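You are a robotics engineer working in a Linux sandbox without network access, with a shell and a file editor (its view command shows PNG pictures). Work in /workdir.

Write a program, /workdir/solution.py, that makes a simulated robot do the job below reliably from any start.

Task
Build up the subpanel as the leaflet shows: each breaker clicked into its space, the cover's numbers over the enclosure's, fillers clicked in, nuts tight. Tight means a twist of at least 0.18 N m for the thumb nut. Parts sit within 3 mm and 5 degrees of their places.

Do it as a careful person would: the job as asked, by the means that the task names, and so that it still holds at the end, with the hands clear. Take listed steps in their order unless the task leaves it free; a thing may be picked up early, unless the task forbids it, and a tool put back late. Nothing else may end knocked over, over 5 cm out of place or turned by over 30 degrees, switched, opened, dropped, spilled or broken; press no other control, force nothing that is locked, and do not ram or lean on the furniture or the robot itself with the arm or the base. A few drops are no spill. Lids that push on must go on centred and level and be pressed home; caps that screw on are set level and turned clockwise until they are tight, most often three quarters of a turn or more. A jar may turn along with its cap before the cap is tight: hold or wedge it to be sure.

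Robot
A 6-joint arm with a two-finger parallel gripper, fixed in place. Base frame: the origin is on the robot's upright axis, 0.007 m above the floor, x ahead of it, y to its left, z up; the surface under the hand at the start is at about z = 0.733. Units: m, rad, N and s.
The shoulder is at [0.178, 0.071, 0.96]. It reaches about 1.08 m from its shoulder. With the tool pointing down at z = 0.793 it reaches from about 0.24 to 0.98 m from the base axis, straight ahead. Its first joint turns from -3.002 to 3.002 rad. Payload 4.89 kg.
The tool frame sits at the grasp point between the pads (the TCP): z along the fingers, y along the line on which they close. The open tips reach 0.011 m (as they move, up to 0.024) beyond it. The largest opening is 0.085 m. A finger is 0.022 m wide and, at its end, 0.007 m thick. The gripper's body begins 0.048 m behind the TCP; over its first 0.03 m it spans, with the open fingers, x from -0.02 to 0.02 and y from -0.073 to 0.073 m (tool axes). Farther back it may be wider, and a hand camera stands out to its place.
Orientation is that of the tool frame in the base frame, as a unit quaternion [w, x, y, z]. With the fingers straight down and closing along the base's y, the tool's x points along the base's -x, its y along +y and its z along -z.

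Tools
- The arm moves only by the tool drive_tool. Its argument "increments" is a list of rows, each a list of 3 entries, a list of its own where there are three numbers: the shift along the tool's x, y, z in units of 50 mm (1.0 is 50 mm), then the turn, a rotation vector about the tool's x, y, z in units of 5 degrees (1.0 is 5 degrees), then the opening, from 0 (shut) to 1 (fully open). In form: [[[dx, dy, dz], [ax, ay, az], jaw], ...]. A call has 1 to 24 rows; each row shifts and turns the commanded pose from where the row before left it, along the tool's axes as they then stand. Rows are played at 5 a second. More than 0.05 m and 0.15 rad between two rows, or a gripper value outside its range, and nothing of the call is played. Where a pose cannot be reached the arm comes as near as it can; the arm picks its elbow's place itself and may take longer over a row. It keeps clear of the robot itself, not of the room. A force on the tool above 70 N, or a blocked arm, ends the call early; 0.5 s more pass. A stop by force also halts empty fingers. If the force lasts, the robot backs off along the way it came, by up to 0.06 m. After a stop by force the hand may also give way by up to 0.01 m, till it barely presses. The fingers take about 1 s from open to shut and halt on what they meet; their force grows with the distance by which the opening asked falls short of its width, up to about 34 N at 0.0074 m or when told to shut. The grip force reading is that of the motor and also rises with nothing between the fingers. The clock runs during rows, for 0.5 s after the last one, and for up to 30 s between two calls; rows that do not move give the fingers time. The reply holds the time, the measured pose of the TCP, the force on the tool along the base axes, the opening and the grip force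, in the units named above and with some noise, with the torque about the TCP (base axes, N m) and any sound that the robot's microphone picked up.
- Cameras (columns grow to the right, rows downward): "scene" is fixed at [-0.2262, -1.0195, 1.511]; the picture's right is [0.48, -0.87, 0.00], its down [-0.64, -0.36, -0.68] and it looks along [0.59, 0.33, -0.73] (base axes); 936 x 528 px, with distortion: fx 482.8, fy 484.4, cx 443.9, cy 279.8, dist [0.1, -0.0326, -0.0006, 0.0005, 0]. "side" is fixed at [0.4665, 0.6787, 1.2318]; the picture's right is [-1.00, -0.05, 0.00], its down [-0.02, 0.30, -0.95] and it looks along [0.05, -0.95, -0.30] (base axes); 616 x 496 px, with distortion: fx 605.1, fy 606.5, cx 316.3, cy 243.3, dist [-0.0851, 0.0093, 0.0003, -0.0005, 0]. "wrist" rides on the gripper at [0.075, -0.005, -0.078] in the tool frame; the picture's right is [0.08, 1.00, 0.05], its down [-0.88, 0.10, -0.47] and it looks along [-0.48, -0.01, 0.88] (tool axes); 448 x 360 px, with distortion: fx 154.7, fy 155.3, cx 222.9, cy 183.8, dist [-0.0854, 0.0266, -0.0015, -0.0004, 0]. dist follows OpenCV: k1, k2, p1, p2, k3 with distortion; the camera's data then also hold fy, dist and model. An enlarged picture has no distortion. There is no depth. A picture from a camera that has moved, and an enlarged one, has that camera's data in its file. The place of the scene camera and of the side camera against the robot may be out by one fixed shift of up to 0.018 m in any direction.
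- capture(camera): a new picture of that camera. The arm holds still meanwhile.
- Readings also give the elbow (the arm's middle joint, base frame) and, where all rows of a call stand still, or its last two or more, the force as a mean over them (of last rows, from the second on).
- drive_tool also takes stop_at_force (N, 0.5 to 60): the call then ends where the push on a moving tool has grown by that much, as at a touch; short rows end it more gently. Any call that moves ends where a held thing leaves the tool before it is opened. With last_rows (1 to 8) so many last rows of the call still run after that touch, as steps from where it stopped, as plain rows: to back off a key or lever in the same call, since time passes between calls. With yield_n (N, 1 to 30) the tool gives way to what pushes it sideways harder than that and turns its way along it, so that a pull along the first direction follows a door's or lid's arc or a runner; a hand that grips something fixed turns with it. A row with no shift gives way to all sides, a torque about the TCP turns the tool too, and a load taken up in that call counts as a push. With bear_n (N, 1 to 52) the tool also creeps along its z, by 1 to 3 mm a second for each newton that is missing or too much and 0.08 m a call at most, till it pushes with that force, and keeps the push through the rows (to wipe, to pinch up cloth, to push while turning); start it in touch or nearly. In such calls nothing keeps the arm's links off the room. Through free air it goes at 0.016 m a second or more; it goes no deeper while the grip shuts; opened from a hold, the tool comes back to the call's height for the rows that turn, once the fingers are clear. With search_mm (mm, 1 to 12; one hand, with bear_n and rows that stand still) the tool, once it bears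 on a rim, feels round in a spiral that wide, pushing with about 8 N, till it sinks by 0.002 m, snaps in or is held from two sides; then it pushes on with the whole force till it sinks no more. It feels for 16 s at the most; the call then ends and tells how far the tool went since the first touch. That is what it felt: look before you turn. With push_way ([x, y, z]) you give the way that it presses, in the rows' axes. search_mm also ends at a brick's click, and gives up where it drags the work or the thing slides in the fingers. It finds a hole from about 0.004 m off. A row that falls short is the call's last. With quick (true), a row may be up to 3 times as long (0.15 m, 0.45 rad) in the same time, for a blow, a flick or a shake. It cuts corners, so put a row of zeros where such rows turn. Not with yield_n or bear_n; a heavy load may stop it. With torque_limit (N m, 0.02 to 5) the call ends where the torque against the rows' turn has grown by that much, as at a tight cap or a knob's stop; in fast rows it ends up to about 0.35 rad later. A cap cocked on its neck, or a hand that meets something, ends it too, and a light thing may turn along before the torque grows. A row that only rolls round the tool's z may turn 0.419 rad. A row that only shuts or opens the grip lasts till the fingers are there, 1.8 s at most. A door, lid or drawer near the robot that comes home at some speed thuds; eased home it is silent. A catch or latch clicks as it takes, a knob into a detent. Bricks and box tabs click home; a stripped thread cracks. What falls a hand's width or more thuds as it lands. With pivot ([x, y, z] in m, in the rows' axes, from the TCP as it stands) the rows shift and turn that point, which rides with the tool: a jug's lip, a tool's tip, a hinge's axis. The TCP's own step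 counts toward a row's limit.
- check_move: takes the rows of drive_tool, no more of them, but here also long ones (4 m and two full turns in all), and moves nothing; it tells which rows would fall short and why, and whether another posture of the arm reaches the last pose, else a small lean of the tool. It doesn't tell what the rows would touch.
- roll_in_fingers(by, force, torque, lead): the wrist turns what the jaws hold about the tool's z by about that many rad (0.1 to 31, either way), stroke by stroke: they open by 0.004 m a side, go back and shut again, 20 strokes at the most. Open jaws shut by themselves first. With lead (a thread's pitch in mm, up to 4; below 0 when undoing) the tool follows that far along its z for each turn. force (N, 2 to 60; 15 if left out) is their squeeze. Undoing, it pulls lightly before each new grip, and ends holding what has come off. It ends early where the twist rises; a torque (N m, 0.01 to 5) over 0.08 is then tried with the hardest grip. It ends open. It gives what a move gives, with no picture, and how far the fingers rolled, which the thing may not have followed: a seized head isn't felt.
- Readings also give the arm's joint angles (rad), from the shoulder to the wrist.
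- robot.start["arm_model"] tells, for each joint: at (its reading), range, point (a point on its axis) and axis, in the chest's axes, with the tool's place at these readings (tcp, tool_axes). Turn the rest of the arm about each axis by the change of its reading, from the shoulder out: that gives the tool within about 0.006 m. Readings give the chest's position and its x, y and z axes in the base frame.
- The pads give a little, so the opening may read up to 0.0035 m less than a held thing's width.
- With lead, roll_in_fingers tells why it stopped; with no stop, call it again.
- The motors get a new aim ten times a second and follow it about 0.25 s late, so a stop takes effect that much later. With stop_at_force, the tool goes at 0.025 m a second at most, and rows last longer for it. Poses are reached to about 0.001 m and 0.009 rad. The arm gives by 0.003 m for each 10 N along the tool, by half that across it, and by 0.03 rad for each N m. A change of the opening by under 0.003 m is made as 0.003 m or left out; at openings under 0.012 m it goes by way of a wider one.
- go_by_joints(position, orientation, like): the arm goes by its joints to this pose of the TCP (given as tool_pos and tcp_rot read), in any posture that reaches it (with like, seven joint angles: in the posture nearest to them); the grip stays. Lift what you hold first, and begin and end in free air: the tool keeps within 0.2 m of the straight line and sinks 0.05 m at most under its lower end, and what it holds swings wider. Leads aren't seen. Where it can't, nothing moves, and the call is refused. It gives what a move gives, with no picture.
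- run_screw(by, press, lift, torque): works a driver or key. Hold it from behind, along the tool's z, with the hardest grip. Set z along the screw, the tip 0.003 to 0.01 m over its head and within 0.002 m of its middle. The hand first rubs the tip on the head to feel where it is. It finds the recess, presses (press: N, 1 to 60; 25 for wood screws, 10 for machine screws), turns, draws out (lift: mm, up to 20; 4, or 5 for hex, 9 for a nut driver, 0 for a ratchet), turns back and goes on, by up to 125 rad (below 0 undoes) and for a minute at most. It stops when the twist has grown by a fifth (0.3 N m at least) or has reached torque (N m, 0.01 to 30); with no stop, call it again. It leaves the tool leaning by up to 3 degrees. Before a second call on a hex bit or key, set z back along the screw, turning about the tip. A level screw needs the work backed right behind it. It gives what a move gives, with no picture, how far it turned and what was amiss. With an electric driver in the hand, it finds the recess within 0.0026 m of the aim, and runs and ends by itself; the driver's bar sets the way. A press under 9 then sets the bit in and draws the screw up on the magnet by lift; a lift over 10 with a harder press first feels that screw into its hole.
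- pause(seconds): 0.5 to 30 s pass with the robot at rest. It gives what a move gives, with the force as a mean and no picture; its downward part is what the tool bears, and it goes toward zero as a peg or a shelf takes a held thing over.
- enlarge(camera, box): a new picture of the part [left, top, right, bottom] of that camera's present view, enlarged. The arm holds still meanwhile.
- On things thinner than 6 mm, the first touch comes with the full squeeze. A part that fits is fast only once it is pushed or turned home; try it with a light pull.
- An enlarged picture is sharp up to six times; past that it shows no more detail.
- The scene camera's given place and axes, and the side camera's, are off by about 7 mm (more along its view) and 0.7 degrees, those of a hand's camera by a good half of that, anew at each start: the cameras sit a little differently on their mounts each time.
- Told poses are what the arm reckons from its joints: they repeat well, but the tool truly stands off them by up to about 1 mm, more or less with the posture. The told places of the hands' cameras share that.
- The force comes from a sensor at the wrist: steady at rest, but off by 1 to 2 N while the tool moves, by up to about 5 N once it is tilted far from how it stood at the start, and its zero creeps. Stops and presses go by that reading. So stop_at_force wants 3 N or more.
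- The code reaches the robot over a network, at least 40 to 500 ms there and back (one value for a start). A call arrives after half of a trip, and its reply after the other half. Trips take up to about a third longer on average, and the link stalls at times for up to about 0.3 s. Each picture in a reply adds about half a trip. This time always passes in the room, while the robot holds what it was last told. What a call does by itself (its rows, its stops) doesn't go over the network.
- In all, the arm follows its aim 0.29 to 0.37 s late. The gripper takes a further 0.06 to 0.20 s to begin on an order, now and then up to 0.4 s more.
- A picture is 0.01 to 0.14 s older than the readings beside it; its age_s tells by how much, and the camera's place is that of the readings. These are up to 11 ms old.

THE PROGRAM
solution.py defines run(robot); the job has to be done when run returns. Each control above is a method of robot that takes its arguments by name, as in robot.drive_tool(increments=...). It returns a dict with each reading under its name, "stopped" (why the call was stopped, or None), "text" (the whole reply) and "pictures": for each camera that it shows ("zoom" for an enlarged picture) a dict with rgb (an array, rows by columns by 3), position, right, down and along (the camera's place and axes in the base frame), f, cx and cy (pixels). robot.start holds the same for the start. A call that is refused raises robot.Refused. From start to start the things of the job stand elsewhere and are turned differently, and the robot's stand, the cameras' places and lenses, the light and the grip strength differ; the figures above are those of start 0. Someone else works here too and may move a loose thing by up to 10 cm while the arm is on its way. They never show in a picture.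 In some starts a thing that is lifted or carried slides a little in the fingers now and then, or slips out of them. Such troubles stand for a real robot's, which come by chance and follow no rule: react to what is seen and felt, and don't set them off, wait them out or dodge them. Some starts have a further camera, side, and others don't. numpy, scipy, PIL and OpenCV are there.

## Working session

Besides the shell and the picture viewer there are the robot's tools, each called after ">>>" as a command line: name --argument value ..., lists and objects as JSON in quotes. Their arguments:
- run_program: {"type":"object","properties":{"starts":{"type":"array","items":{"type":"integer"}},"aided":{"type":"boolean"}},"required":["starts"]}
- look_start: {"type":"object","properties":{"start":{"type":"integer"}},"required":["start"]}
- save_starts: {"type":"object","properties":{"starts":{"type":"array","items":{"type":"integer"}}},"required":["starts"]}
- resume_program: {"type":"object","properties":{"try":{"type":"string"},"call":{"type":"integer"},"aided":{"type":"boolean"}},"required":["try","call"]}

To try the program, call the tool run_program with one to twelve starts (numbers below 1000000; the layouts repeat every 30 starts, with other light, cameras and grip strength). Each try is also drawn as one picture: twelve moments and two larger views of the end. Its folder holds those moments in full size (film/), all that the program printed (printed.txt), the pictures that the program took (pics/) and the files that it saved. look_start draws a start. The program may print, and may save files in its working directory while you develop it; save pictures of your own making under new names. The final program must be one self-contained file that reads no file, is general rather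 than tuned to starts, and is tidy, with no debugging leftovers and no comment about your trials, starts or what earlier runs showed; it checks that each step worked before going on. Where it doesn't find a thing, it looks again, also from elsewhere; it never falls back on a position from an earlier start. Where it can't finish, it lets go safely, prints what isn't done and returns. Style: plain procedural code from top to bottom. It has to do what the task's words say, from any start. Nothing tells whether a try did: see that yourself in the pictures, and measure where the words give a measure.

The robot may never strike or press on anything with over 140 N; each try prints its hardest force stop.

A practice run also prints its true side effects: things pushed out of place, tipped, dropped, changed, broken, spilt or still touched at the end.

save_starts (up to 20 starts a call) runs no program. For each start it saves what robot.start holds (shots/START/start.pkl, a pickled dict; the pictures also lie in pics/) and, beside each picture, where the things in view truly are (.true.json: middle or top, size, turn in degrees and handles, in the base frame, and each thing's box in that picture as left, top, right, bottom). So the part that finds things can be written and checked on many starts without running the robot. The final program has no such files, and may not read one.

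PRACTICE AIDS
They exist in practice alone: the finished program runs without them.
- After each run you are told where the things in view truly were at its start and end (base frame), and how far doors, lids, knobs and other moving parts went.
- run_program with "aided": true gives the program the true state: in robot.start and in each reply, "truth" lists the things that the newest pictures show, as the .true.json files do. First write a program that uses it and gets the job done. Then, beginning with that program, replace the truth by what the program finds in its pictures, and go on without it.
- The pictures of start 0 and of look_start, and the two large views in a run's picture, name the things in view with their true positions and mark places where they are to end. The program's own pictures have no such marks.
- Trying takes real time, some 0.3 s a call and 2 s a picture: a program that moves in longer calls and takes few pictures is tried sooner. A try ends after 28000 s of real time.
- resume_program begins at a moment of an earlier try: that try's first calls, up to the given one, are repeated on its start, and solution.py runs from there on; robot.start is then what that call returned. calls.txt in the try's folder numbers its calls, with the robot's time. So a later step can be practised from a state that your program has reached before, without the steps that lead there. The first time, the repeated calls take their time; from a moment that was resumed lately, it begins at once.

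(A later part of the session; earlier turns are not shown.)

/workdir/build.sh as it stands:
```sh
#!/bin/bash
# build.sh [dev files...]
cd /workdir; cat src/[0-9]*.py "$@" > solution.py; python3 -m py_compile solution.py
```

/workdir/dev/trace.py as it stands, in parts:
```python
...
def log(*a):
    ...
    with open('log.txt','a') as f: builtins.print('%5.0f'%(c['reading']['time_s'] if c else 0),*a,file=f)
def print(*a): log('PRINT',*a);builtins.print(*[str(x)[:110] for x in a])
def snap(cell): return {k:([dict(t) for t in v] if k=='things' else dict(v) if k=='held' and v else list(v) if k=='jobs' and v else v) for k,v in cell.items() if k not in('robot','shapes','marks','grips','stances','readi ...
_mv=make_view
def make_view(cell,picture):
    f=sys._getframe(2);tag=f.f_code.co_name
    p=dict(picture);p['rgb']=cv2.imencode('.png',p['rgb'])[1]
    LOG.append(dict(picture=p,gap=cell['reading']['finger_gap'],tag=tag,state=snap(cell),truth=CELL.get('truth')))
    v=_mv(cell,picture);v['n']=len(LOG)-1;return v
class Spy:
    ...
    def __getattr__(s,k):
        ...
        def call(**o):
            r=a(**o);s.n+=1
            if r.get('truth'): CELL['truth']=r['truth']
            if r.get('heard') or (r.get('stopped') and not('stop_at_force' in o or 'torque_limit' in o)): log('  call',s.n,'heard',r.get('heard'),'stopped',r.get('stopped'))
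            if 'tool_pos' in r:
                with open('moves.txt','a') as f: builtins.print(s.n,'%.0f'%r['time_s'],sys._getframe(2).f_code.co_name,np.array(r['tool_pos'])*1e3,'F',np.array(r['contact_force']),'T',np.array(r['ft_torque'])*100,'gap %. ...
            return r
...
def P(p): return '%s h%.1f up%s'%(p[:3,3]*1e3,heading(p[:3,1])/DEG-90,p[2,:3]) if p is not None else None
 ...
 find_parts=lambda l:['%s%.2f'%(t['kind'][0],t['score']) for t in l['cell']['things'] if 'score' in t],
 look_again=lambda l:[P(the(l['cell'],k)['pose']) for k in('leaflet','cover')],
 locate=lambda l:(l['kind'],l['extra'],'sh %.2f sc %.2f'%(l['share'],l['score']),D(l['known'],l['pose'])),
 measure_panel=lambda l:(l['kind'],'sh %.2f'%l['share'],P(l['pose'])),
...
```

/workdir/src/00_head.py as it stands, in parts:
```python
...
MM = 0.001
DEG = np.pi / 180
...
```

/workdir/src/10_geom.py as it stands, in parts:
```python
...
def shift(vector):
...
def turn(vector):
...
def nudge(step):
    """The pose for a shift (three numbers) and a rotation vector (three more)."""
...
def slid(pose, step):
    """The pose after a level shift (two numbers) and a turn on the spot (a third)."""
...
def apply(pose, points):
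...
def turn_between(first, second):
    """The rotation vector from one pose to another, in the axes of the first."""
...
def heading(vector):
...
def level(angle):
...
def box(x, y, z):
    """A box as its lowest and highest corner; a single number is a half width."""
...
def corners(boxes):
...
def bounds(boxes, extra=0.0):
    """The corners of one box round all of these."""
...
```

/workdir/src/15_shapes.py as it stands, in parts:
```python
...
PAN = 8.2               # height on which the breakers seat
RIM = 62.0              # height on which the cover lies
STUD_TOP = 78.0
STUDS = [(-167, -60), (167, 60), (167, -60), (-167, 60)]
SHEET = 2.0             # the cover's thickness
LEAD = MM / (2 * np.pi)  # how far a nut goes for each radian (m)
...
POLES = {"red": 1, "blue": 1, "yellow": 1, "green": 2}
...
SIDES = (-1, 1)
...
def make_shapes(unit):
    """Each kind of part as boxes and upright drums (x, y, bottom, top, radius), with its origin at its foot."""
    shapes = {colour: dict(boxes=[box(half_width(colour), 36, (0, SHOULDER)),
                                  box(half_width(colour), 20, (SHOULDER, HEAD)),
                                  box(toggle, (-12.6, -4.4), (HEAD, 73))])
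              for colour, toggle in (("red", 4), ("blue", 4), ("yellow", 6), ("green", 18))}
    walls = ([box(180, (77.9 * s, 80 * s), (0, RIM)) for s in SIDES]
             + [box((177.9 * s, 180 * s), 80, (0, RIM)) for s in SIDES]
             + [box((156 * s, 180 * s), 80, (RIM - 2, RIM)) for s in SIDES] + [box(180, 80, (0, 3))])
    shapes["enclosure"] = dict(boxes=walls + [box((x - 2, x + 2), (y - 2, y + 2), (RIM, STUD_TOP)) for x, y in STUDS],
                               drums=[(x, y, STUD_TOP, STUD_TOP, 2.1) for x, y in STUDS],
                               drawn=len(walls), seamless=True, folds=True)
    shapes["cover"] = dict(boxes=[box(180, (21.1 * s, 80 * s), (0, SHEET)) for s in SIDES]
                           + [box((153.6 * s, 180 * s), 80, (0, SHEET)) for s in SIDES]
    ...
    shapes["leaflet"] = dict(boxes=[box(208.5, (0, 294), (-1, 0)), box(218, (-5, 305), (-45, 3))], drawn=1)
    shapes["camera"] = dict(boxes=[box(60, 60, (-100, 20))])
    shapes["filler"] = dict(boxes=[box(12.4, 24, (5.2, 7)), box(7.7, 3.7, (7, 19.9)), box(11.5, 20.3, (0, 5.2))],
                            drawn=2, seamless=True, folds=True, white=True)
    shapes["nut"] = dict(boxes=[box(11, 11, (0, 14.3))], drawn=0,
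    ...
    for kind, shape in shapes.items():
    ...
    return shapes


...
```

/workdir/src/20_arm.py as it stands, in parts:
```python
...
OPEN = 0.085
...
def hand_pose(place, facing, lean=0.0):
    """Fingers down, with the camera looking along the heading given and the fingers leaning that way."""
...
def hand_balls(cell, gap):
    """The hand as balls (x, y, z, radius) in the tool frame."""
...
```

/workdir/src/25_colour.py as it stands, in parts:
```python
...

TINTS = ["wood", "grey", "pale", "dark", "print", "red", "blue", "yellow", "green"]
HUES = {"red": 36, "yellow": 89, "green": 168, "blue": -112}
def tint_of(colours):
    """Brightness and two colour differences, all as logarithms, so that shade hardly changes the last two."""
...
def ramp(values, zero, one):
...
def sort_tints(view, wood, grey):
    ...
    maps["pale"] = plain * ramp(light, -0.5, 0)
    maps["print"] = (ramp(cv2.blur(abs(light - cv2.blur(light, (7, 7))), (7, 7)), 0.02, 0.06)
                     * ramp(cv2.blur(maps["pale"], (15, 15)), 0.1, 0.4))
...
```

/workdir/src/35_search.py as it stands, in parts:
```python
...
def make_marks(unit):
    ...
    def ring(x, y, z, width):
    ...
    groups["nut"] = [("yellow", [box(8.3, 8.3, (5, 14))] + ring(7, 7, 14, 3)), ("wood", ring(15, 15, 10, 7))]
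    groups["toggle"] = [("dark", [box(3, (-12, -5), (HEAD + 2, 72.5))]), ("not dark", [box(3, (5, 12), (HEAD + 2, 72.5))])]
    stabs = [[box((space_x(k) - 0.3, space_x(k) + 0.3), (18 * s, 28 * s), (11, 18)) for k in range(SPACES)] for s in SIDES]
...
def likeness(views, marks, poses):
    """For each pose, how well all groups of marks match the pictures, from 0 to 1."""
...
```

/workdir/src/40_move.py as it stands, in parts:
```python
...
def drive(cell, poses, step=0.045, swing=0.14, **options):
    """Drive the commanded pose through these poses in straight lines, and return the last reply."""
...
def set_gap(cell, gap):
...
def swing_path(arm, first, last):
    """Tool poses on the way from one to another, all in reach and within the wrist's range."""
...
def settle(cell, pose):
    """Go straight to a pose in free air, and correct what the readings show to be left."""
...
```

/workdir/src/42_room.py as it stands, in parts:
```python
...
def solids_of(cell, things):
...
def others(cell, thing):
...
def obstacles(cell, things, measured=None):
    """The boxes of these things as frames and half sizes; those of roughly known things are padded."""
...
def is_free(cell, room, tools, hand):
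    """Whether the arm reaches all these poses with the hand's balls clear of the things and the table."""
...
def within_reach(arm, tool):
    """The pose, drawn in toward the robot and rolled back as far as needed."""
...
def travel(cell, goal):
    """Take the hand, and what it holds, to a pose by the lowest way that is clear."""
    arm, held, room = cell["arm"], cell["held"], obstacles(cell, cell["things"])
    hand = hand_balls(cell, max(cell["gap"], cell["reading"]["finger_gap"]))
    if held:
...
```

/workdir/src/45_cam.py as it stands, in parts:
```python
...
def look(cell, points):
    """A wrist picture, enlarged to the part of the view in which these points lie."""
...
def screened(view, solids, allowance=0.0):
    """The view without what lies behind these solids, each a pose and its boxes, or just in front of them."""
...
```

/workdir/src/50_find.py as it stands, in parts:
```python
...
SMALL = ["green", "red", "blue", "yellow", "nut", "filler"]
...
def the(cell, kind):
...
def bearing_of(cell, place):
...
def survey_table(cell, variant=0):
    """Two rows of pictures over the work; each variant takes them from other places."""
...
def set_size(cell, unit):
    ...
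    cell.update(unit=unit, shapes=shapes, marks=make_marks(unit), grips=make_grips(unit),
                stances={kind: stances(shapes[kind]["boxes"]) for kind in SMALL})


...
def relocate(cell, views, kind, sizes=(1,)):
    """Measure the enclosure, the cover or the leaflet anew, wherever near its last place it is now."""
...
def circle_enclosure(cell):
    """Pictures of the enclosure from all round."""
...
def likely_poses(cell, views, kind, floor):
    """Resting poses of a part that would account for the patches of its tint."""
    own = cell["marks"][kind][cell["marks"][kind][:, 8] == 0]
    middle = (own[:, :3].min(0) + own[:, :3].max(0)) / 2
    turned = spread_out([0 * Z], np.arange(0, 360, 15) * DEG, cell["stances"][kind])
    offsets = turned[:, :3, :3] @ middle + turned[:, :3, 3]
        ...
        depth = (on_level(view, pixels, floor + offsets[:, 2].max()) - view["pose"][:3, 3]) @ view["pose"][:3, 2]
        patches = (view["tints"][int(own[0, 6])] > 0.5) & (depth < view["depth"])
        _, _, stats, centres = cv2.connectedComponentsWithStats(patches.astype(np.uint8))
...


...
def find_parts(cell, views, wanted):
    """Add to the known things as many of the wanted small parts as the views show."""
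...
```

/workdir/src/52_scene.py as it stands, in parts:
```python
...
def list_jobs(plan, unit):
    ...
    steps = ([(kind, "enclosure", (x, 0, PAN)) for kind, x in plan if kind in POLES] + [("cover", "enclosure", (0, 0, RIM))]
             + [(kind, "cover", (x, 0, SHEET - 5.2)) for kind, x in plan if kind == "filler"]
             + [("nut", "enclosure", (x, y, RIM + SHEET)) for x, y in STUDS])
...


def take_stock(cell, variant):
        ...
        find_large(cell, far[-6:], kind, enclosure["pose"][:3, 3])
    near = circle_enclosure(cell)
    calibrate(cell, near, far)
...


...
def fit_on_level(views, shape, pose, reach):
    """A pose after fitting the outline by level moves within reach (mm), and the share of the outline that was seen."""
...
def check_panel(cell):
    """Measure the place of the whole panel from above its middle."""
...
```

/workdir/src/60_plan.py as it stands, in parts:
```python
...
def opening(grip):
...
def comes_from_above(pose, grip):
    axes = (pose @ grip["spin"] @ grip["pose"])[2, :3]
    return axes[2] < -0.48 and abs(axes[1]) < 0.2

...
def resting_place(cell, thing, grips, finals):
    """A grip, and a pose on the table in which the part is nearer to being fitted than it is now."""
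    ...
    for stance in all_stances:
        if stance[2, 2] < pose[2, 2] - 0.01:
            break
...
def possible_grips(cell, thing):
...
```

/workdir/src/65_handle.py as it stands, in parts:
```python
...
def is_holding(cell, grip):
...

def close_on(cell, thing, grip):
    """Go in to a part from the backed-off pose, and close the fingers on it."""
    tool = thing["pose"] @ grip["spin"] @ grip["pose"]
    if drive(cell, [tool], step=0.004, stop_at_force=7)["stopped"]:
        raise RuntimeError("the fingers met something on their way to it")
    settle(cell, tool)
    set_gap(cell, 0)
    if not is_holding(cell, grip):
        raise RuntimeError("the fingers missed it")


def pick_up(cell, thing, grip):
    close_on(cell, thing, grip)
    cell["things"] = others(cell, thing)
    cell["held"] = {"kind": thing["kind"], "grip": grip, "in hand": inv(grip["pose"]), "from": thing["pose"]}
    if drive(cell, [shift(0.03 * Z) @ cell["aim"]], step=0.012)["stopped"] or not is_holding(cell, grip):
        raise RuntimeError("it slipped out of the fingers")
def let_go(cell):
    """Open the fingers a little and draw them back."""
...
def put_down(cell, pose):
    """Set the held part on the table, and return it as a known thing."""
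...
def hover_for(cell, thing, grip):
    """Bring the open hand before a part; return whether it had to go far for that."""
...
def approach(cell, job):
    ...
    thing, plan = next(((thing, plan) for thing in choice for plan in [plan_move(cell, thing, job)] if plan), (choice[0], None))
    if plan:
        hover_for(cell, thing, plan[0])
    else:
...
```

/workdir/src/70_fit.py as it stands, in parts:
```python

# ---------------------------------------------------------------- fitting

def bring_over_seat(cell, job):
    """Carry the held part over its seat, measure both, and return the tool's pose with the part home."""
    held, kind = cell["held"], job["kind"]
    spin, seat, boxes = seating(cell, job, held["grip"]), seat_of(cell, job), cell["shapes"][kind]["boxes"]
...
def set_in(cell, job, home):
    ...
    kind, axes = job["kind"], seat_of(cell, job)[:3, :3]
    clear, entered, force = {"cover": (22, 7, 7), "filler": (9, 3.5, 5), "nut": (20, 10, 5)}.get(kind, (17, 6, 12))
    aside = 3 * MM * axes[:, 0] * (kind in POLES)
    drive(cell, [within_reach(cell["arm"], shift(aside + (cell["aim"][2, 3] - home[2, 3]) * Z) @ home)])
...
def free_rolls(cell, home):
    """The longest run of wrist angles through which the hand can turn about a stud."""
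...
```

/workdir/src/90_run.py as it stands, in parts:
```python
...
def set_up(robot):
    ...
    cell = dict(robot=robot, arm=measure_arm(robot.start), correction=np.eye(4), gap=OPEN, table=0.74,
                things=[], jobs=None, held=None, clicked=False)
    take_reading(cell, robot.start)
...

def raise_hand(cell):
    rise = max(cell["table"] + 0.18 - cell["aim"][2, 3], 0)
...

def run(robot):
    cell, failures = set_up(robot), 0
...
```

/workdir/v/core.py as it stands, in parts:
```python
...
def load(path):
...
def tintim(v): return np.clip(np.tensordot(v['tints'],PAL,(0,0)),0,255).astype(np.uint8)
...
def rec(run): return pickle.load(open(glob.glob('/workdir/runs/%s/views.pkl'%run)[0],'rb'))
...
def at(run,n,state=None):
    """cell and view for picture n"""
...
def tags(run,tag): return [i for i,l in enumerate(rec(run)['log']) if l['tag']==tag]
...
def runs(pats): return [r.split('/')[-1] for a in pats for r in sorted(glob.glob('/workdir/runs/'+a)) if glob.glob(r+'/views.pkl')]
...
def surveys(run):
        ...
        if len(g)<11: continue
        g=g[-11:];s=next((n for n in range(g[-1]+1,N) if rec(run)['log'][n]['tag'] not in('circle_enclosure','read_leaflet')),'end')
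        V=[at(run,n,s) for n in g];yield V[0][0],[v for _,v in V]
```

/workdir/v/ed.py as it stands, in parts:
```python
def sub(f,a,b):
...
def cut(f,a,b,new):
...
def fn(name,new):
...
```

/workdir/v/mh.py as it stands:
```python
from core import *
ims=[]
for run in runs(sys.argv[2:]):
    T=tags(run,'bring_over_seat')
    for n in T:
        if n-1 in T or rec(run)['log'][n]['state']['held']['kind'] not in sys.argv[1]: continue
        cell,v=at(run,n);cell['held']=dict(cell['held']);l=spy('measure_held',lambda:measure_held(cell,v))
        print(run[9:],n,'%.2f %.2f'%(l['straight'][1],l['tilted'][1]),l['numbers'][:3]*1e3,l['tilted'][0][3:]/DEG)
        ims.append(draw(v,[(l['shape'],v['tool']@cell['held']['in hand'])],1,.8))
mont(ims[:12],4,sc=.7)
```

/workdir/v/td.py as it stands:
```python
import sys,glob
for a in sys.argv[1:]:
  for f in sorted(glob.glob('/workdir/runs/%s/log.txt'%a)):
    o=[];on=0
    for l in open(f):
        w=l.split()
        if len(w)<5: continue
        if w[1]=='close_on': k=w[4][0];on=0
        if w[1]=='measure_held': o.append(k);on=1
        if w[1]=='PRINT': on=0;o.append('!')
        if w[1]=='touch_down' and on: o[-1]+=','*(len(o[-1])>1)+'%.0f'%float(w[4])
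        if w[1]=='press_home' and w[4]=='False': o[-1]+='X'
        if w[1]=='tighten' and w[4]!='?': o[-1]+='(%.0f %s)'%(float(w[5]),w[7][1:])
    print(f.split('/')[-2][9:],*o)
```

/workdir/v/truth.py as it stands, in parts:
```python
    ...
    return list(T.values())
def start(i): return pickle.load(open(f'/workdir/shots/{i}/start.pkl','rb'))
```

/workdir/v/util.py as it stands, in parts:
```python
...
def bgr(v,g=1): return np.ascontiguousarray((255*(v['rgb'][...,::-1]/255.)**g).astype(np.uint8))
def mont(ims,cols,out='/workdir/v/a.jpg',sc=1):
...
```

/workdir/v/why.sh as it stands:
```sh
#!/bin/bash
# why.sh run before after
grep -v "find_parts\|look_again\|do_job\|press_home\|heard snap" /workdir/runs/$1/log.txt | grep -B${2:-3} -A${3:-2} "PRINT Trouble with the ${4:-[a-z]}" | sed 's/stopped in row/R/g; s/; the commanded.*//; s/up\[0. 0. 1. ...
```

View /workdir/v/a.jpg

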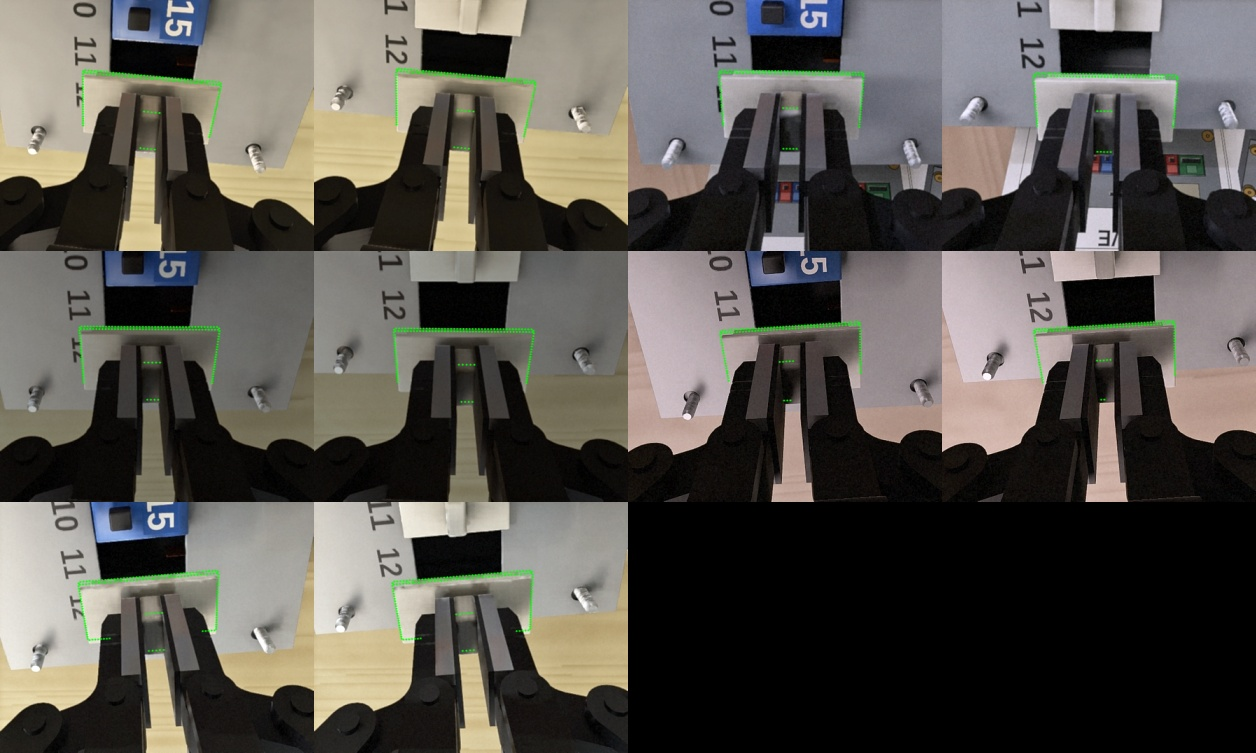

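```bash
cd /workdir/v && export OMP_NUM_THREADS=1 && sed -i 's/drawn=2, seamless=True, folds=True, white=True/seamless=True, folds=True, white=True/' ../src/15_shapes.py && (python3 mh.py filler '017*' > /tmp/o & python3 fd.py; wait; cat /tmp/o); sed -i 's/seamless=True, folds=True, white=True/seamless=True, white=True/' ../src/15_shapes.py && (python3 mh.py filler '017*' > /tmp/o & python3 fd.py; wait; cat /tmp/o)
```

```text
0.81/0.94 0.76/0.94 0.80/0.91 0.78/0.93 0.96/0.91 0.77/0.93 0.76/0.94 0.76/0.94 0.77/0.94 0.84/0.90 0.79/0.87 1.00/0.89 0.80/0.88 0.83/0.88 0.80/0.94 0.80/0.94 
[0. 0. 0. 0. 0. 0.] 0.7557251908396947
0 143 0.43 0.44 [ 0.57 -0.35  0.89] [0.13 0.41 0.23]
0 147 0.60 0.42 [-0.73 -0.4   0.31] [0.17 0.47 0.08]
1 102 0.45 0.49 [ 2.36 -0.16 -0.68] [0.   1.7  0.03]
1 121 0.42 0.42 [ 1.26 -0.15 -0.92] [ 0.   -0.66  0.06]
2 79 0.40 0.40 [ 1.71 -0.41  0.06] [ 0.51  0.91 -0.02]
2 83 0.36 0.36 [ 1.05 -0.23  0.04] [0.09 0.26 0.13]
5 99 0.68 0.68 [-0.53  0.68 -0.17] [-0.1  -0.82 -0.07]
5 118 0.59 0.60 [0.36 0.17 0.28] [-0.02  0.08  0.13]
7 82 0.61 0.69 [-0.33 -0.11 -0.11] [ 0.3  -1.37  0.04]
7 86 0.57 0.60 [-0.4   0.11 -0.22] [-0.14  0.87  0.07]
0.80/0.94 0.73/0.94 0.74/0.91 0.57/0.93 0.96/0.92 0.53/0.94 0.77/0.94 0.78/0.94 0.73/0.94 0.79/0.90 0.55/0.87 1.00/0.89 0.57/0.88 0.59/0.87 0.77/0.94 0.80/0.94 
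[0. 0. 0. 0. 0. 0.] 0.7568560927339554
0 143 0.76 0.73 [-1.55 -0.34  0.84] [ 0.1  -0.11  0.33]
0 147 0.69 0.70 [-0.74 -0.4   0.33] [0.14 3.16 0.21]
1 102 0.67 0.92 [-0.28 -0.17 -0.62] [0.06 4.22 0.02]
1 121 0.73 0.73 [-0.71 -0.16 -0.96] [-0.02 -0.25  0.1 ]
2 79 0.66 0.62 [-0.32 -0.39  0.  ] [ 0.57  0.76 -0.05]
2 83 0.65 0.66 [-1.04 -0.23  0.04] [ 0.13 -0.22  0.08]
5 99 0.77 0.80 [-0.53  0.68 -0.17] [-0.12 -1.28 -0.03]
5 118 0.72 0.68 [0.36 0.17 0.23] [0.09 2.45 0.07]
7 82 0.69 0.71 [-0.35 -0.11 -0.12] [0.07 1.39 0.08]
7 86 0.70 0.74 [-0.41  0.11 -0.21] [-0.11  1.22  0.05]
```

```bash
cd /workdir/v && export OMP_NUM_THREADS=1 && cat > fd2.py <<'E'
exec(open('fd.py').read().split('def arr')[0]);print()
p=np.array([12.4,24,5.2,7,7.7,3.7,19.9,11.5,20.3])
def sc(p):
    return np.array([fit_on_level([v],dict(boxes=np.array([box(p[0],p[1],(p[2],p[3])),box(p[4],p[5],(p[3],p[6])),box(p[7],p[8],(0,p[2]))])*u,drums=[],seamless=True,white=True),q,1.5)[1] for v,q,u in D])
best=sc(p).mean()
for st in(.4,.4,.2):
  for i in (7,0,2,4,5,8,1):
    for d in(-st,st):
        q=p.copy();q[i]+=d;s=sc(q).mean()
        if s>best+.003: best,p=s,q;break
print(p,sc(p))
E
python3 fd2.py
```

```text
0.80/0.94 0.73/0.94 0.74/0.91 0.57/0.93 0.96/0.92 0.53/0.94 0.77/0.94 0.78/0.94 0.73/0.94 0.79/0.90 0.55/0.87 1.00/0.89 0.57/0.88 0.59/0.87 0.77/0.94 0.80/0.94 
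[12.2 24.   4.8  7.   7.3  3.7 19.9 10.7 20.7] [0.94 0.91 0.95 0.93 0.88 0.94 0.95 0.9  1.   0.94 0.95 0.97 0.94 0.97]
```

```bash
cd /workdir/v && export OMP_NUM_THREADS=1 && python3 - <<'E'
from ed import *
sub('15_shapes.py','box(12.4, 24, (5.2, 7)), box(7.7, 3.7, (7, 19.9)), box(11.5, 20.3, (0, 5.2))','box(12.2, 24, (PLUG, 7)), box(7.3, 3.7, (7, 19.9)), box(10.7, 20.7, (0, PLUG))')
sub('15_shapes.py','LEAD = ',"PLUG = 4.8              # how far a filler reaches into the cover\nLEAD = ")
sub('52_scene.py','SHEET - 5.2','SHEET - PLUG')
sub('70_fit.py','aside = 3 * MM * axes[:, 0] * (kind in POLES)','aside = 3 * MM * axes[:, 0] * (kind in POLES or kind == "filler")')
sub('70_fit.py','"filler": (9, 3.5, 5), "nut": (20, 10, 5)}.get(kind, (17, 6, 12))','"filler": (10, 3.3, 5), "nut": (20, 11, 5)}.get(kind, (17, 7, 12))')
sub('42_room.py','''    arm, held, room = cell["arm"], cell["held"], obstacles(cell, cell["things"])
''','''    if norm(turn_between(cell["aim"], cell["tool"])) > 0.012:
        cell["aim"] = cell["tool"]
    arm, held, room = cell["arm"], cell["held"], obstacles(cell, cell["things"])
''')
fn('tighten','''
def stroke(cell, start, rolls, idle):
    """Turn the gripped nut through the rolls, in short steps once it resists; return the angle and the twist reached."""
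    angle, twist, wary = rolls[0], 0.0, 2
    while twist < TIGHT and angle < rolls[-1] - 0.15:
        angles = [angle + 0.05] if wary else np.arange(angle, rolls[-1], 0.12)[1:25]
        poses = [start @ nudge([0, 0, (a - rolls[0]) * LEAD, 0, 0, a]) for a in angles]
        reply = drive(cell, poses) if wary else drive(cell, poses, torque_limit=0.2)
        twist = reply["ft_torque"][2] - idle["ft_torque"][2]
        angle = max(angle, rolls[0] + reply["joint angles"][6] - idle["joint angles"][6]) if reply["stopped"] else angles[-1]
        wary = 4 if reply["stopped"] or twist > 0.12 else max(wary - 1, 0)
    return angle - rolls[0], twist


def tighten(cell, home):
    """Run the nut down its stud stroke by stroke, until it is tight."""
    rolls, grip, turned, twist = free_rolls(cell, home), cell["held"]["grip"], 0.0, 0.0
    while twist < TIGHT and turned < 60:
        set_gap(cell, opening(grip))
        start = shift((MM + max(4 * MM - turned * LEAD, 0)) * Z) @ home
        drive(cell, swing_path(cell["arm"], cell["aim"], start @ turn(rolls[0] * Z)))
        idle = cell["reading"]
        set_gap(cell, 0)
        if not is_holding(cell, grip):
            raise RuntimeError("it fell off its stud")
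        push = np.subtract(cell["reading"]["contact_force"], idle["contact_force"]) * [1, 1, 0]
        home, start = (shift(np.clip(push * 0.12, -1.5, 1.5) * MM) @ pose for pose in (home, start))
        angle, twist = stroke(cell, start, rolls, idle)
        turned += angle
    if twist < TIGHT or turned < 15:
        set_gap(cell, opening(grip))
        raise RuntimeError("it would not run down and tighten")
''')
sub('70_fit.py','- fitting\n','- fitting\n\nTIGHT = 0.34            # N m, with a good margin over the twist that is asked\n\n')
fn('circle_enclosure','''
def circle_round(cell, points):
    """Pictures of some points from all round."""
    middle, views = np.r_[points.mean(0)[:2], cell["table"]], []
    bearing, room, hand = bearing_of(cell, middle), obstacles(cell, cell["things"]), hand_balls(cell, OPEN) + [0, 0, 0, 0.02]
    cell["gap"] = OPEN
    for aside, height, facing, lean in ((0.15, 0.19, 90, -30), (-0.08, 0.19, 90, -30), (-0.1, 0.21, 90, 15), (0, 0.2, 0, 0),
                                        (0, 0.24, 0, -25), (0.1, 0.21, -90, 15), (0.08, 0.19, -90, -30), (-0.15, 0.19, -90, -30)):
        place = middle + aside * level(bearing + np.pi / 2) + height * Z
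        tools = [within_reach(cell["arm"], hand_pose(place + rise * Z, bearing + facing * DEG, lean * DEG))
                 for rise in (0, 0.06, 0.12, 0.18)]
        travel(cell, next((tool for tool in tools if is_free(cell, room, [tool], hand)), tools[-1]))
        views.append(look(cell, points))
    return views
''')
sub('52_scene.py','circle_enclosure(cell)','circle_round(cell, apply(enclosure["pose"], corners([box(0.2, 0.1, (0.05, 0.07))])))')
E
cat > ../dev/drop.py <<'E'

# ---- development: forced drops, then views of where the part fell
DICE=np.random.default_rng(int(_t.time()*1e3)%100000);DROPPED=[]
def want_drop(cell,goal):
    k=cell['held']['kind'];n=len(cell['jobs'])
    return sys._getframe(2).f_code.co_name=='bring_over_seat' and n not in DROPPED and DICE.random()<DROP.get(k,DROP['b'])
_travel=travel
def travel(cell,goal):
    if not(cell['held'] and want_drop(cell,goal)): return _travel(cell,goal)
    DROPPED.append(len(cell['jobs']))
    way=(cell['aim'][:3,3]-goal[:3,3])*[1,1,0];way*=min(DICE.uniform(0,.25 if cell['held']['kind']=='cover' else .13)/norm(way),1)
    try: _travel(cell,within_reach(cell['arm'],slid(goal,[*way[:2],DICE.normal()*norm(way)*5])))
    except RuntimeError: return _travel(cell,goal)
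    set_gap(cell,cell['reading']['finger_gap']+.012);log('FORCED DROP',cell['held']['kind'],(inv(the(cell,'enclosure')['pose'])@cell['tool'])[:2,3]*1e3)
    raise RuntimeError('forced drop')
DROP=dict(b=.35,cover=.6,filler=.6,nut=.5)
E
sed -i "s/'circle_enclosure'/'circle_enclosure','circle_round'/" core.py
python3 - <<'E'
from core import *
ims=[]
for run in runs(['017_start[0125]']):
    n=[k for k in tags(run,'check_panel') if len(rec(run)['log'][k]['state']['jobs'])<=4][-1];cell,v=at(run,n)
    L=tint_of(v['colours'])[...,0];th=L-cv2.medianBlur(((L+3.6)*65).astype(np.uint8),91)/65+3.6
    ims+=[bgr(v),tintim(v),(ramp(th,.1,.3)*v['tints'][2]*255).astype(np.uint8)]
mont(ims,6,sc=.55)
E
```

```text
(no output)
```

View /workdir/v/a.jpg

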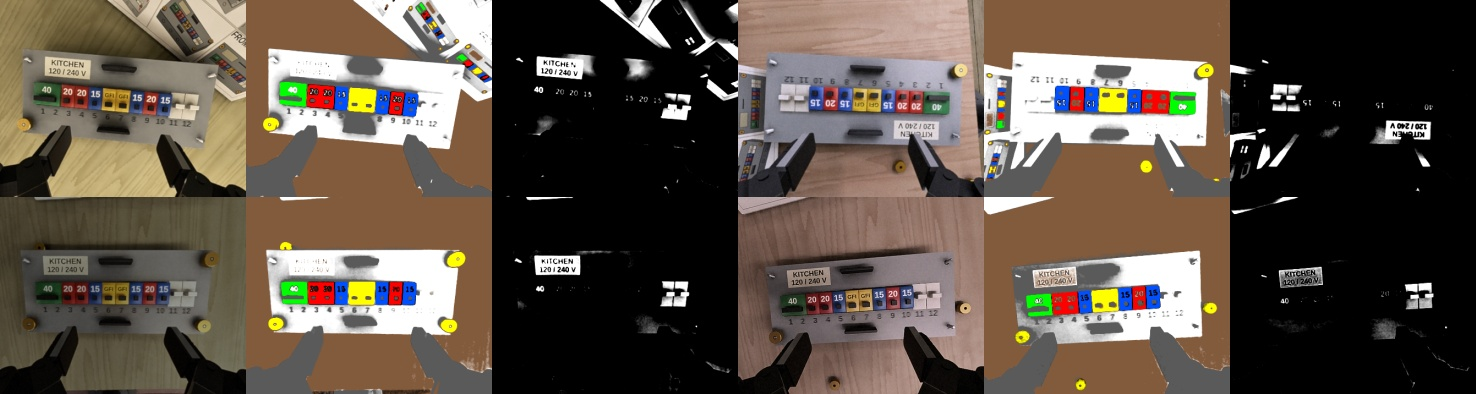

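```bash
cd /workdir/v && export OMP_NUM_THREADS=1 && python3 - <<'E'
from ed import *
sub('25_colour.py','"pale", "dark"','"pale", "white", "dark"')
sub('25_colour.py','''    maps["print"]''','''    around = cv2.medianBlur(np.clip(50 * light + 128, 0, 255).astype(np.uint8), 151)
    maps["white"] = maps["pale"] * ramp(light - (around - 128.0) / 50, 0.1, 0.3)
    maps["print"]''')
fn('search','''
def jolted(poses, steps, pivot):
    """The poses, each shifted (three numbers), turned (three more) and scaled (a seventh) about a point of its own."""
    poses = poses + np.zeros((len(steps), 1, 1))
    middles = poses[:, :3, :3] @ pivot + poses[:, :3, 3] + steps[:, :3]
    poses[:, :3, :3] = Rotation.from_rotvec(steps[:, 3:6]).as_matrix() @ poses[:, :3, :3] * (1 + steps[:, 6:, None])
    poses[:, :3, 3] = middles - poses[:, :3, :3] @ pivot
    return poses


def search(views, marks, poses, spreads, pivot=0 * Z):
    """The best pose near the best of these, and its likeness; spreads are of the place, the turn and the size."""
    dice, count = np.random.default_rng(0), 768
    if len(poses) > count:
        rough = [likeness(views, marks[::4], chunk) for chunk in np.array_split(poses, len(poses) // 2000 + 1)]
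        poses = poses[np.argsort(-np.concatenate(rough))[:count]]
    scores = likeness(views, marks, poses)
    for k, kept in enumerate((96, 48, 24, 12, 6, 3, 2, 1)):
        best = np.argsort(-scores)[:kept]
        children = min(count // len(best), 100)
        steps = dice.normal(size=(len(best) * children, 7)) * spreads * 0.75 ** k
        steps[::children] = 0
        poses = jolted(np.repeat(poses[best], children, axis=0), steps, pivot)
        scores = likeness(views, marks, poses).reshape(len(best), children)
        poses, scores = poses[np.arange(len(best)) * children + scores.argmax(1)], scores.max(1)
    return poses[0], scores[0]


def tinted_middle(marks):
    """The middle of the first group of marks, by whose tint a part is recognised."""
    own = marks[marks[:, 8] == 0, :3]
    return (own.min(0) + own.max(0)) / 2
''')
sub('50_find.py','''    own = cell["marks"][kind][cell["marks"][kind][:, 8] == 0]
    middle = (own[:, :3].min(0) + own[:, :3].max(0)) / 2
''','''    tint, middle = int(cell["marks"][kind][0, 6]), tinted_middle(cell["marks"][kind])
''')
sub('50_find.py','view["tints"][int(own[0, 6])]','view["tints"][tint]')
sub('35_search.py','''    groups["toggle"] =''','''    groups["fallen filler"] = [("white", groups["filler"][0][1]), ("not white", ring(16, 27, 5, 6))]
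    groups["fallen nut"] = [groups["nut"][0], ("not yellow", [box((14 * s, 17 * s), 8, (6, 13)) for s in SIDES]
                                               + [box(8, (14 * s, 17 * s), (6, 13)) for s in SIDES])]
    groups["toggle"] =''')
sub('15_shapes.py','''    shapes["camera"]''','''    shapes["label"] = dict(boxes=[box((-134, -56), (34, 70), (0, SHEET))])
    shapes["camera"]''')
sub('15_shapes.py','''    shapes["enclosure"] = dict(boxes=walls + [box((x - 2, x + 2), (y - 2, y + 2), (RIM, STUD_TOP)) for x, y in STUDS],
''','''    studs = [box((x - 2, x + 2), (y - 2, y + 2), (RIM, STUD_TOP)) for x, y in STUDS]
    shapes["enclosure"] = dict(boxes=walls + studs + [box(156, 40, (0, PAN))],
''')
sub('60_plan.py','abs(axes[1]) < 0.2','abs(axes[1]) < 0.65')
sub('60_plan.py','pose[2, 2] - 0.01:','pose[2, 2] - 0.9:')
fn('close_on','''
def close_on(cell, thing, grip):
    """Go in to a part from the backed-off pose, and close the fingers on it."""
    tool = thing["pose"] @ grip["spin"] @ grip["pose"]
    if not drive(cell, [tool], step=0.004, stop_at_force=7)["stopped"]:
        settle(cell, tool)
    elif norm(tool[:3, 3] - cell["tool"][:3, 3]) > 8 * MM:
        raise RuntimeError("the fingers met something on their way to it")
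    set_gap(cell, 0)
    if not is_holding(cell, grip):
        raise RuntimeError("the fingers missed it")
''')
sub('65_handle.py','''    if plan:
        hover_for''','''    cell["sought"] = thing
    if plan:
        hover_for''')
sub('65_handle.py','''    cell["held"] = {"kind": thing["kind"], "grip": grip, "in hand": inv(grip["pose"]), "from": thing["pose"]}
''','''    cell["held"] = {"kind": thing["kind"], "grip": grip, "in hand": inv(grip["pose"]), "from": thing.get("from", thing["pose"])}
    cell["sought"] = None
''')
open('../src/80_rescue.py','w').write('''

# ---------------------------------------------------------------- after a mishap

def raise_hand(cell):
    rise = max(cell["table"] + 0.18 - cell["aim"][2, 3], 0)
    drive(cell, [within_reach(cell["arm"], shift(share * rise * Z) @ cell["aim"]) for share in (0.5, 1)], step=0.01)


def empty_hand(cell):
    """Put back what the hand holds, or note where it was lost, and raise the hand."""
    held = cell["held"]
    if held and is_holding(cell, held["grip"]):
        try:
            raise_hand(cell)
            put_down(cell, held["from"])
        except RuntimeError as trouble:
            print(f"Trouble putting the {held['kind']} back: {trouble}")
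    if cell["held"]:
        pose = cell["tool"] @ held["in hand"]
        cell["sought"] = {**held, "pose": shift((cell["table"] + 0.02 - pose[2, 3]) * Z) @ pose}
    let_go(cell)
    raise_hand(cell)


def find_fallen(cell, thing):
    """The pose of a part that may lie any way up, on or against other things, near where it was last."""
    kind, pose, known = thing["kind"], thing["pose"], others(cell, thing)
    shape, marks, dice = cell["shapes"][kind], cell["marks"].get("fallen " + kind, cell["marks"][kind]), np.random.default_rng(0)
    pivot, tumble = tinted_middle(marks), 0.2 if kind == "cover" else 2.0
    alike = [other for other in known if other["kind"] in (kind, "leaflet") or {kind, other["kind"]} == {"yellow", "nut"}]
    alike += [{**other, "kind": "label"} for other in known if (kind, other["kind"]) == ("filler", "cover")]
    pose = shift((cell["table"] + 0.04 - apply(pose, pivot)[2]) * Z) @ pose
    for extra, spread, count in ((0.12, 0.06, 30000), (0.03, 0.004, 700)):
        views = [screened(screened(view, solids_of(cell, known)), solids_of(cell, alike), 0.03)
                 for view in circle_round(cell, apply(pose, bounds(shape["boxes"], extra)))]
        starts = jolted(pose, dice.normal(size=(count, 7)) * [spread, spread, spread / 2, *[tumble] * 3, 0], pivot)
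        pose, score = search(views, marks, starts, [0.005] * 3 + [tumble / 6] * 3 + [0], pivot)
        if score < 0.4:
            return None
    return pose


def rescue(cell, thing):
    """Look all round a part that was lost or missed, and put it on the table if it lies on anything else."""
    kind, pose = thing["kind"], find_fallen(cell, thing)
    cell["things"] = others(cell, thing) + [thing]
    if pose is None:
        thing["pose"] = thing.get("from", thing["pose"])
        return
    stance = max(cell["stances"][kind], key=lambda stance: stance[2, :3] @ pose[2, :3])
    points = bounds(cell["shapes"][kind]["boxes"])
    if abs(apply(pose, points) - apply(stance, points) - cell["table"])[:, 2].max() < 6 * MM:
        thing["pose"] = shift([*pose[:2, 3], cell["table"]]) @ turn(heading(pose[:3, 0]) * Z) if kind == "cover" else pose
        return
    thing["pose"] = pose
    grips = sorted(possible_grips(cell, thing), key=lambda grip: (pose @ grip["spin"] @ grip["pose"])[2, 2])
    finals = [grip for grip in cell["grips"][kind] if grip["final"]]
    plan = grips and ((grips[0], thing["from"]) if kind == "cover" else resting_place(cell, thing, grips, finals))
    if not plan:
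        raise RuntimeError("it has fallen where it can't be gripped")
    grip, thing["from"] = plan
    hover_for(cell, thing, grip)
    pick_up(cell, thing, grip)
    put_down(cell, thing["from"])


def look_again(cell, variant):
    """Find all things anew, since any of them may have been moved."""
    if cell["sought"]:
        rescue(cell, cell["sought"])
    cell["sought"], views = None, survey_table(cell, variant)
    cell["things"] = [thing for thing in cell["things"] if thing.get("fitted") or thing["kind"] not in SMALL]
    for kind in ("leaflet", "cover", "enclosure")[:2 if the(cell, "cover").get("fitted") else 3]:
        relocate(cell, views, kind)
    check_panel(cell)
    find_parts(cell, views, [job["kind"] for job in cell["jobs"] if job["kind"] in SMALL])
''')
cut('90_run.py','def raise_hand','def run(','')
sub('90_run.py','held=None,','held=None, sought=None,')
sub('50_find.py','for kind in SMALL})','for kind in SMALL + ["cover"]})')
s=open('../dev/trace.py').read()
s=s.replace(" look_again=lambda l:[P(the(l['cell'],k)['pose']) for k in('leaflet','cover')],\n"," find_fallen=lambda l:(l['kind'],'%.2f'%l['score'],P(inv(the(l['cell'],'enclosure')['pose'])@l['pose'])),\n")
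s=s.replace("tag=f.f_code.co_name","tag=f.f_code.co_name\n    if tag=='circle_round' and cell['jobs']: tag='fallen'").replace("dict(v) if k=='held' and v","dict(v) if k in('held','sought') and v")
s=s.replace("builtins.print(*[str(x)[:110] for x in a])","a[0].startswith('Trouble') or builtins.print(*[str(x)[:110] for x in a])")
open('../dev/trace.py','w').write(s)
E
cd .. && ./build.sh dev/trace.py dev/drop.py
```

```text
(no output)
```

```bash
cd /workdir && python3 - <<'E'
import pickle
K=[tuple(round(float(x),2) for x in pickle.load(open(f'shots/{i}/start.pkl','rb'))['tool_pos'][:2]) for i in range(30)]
print(len(set(K)))
open('dev/trace.py','a').write("KEYS=%r\ndef layout(): return int(norm(np.array(KEYS)-CELL['c']['robot'].start['tool_pos'][:2],axis=1).argmin())\n"%K)
s=open('dev/drop.py').read().replace("    return sys._getframe(2)","    return layout() in WHERE and sys._getframe(2)")+"WHERE=(8,9,11,13,15,18)\n"
open('dev/drop.py','w').write(s)
E
./build.sh dev/trace.py dev/drop.py
```

```text
29
```

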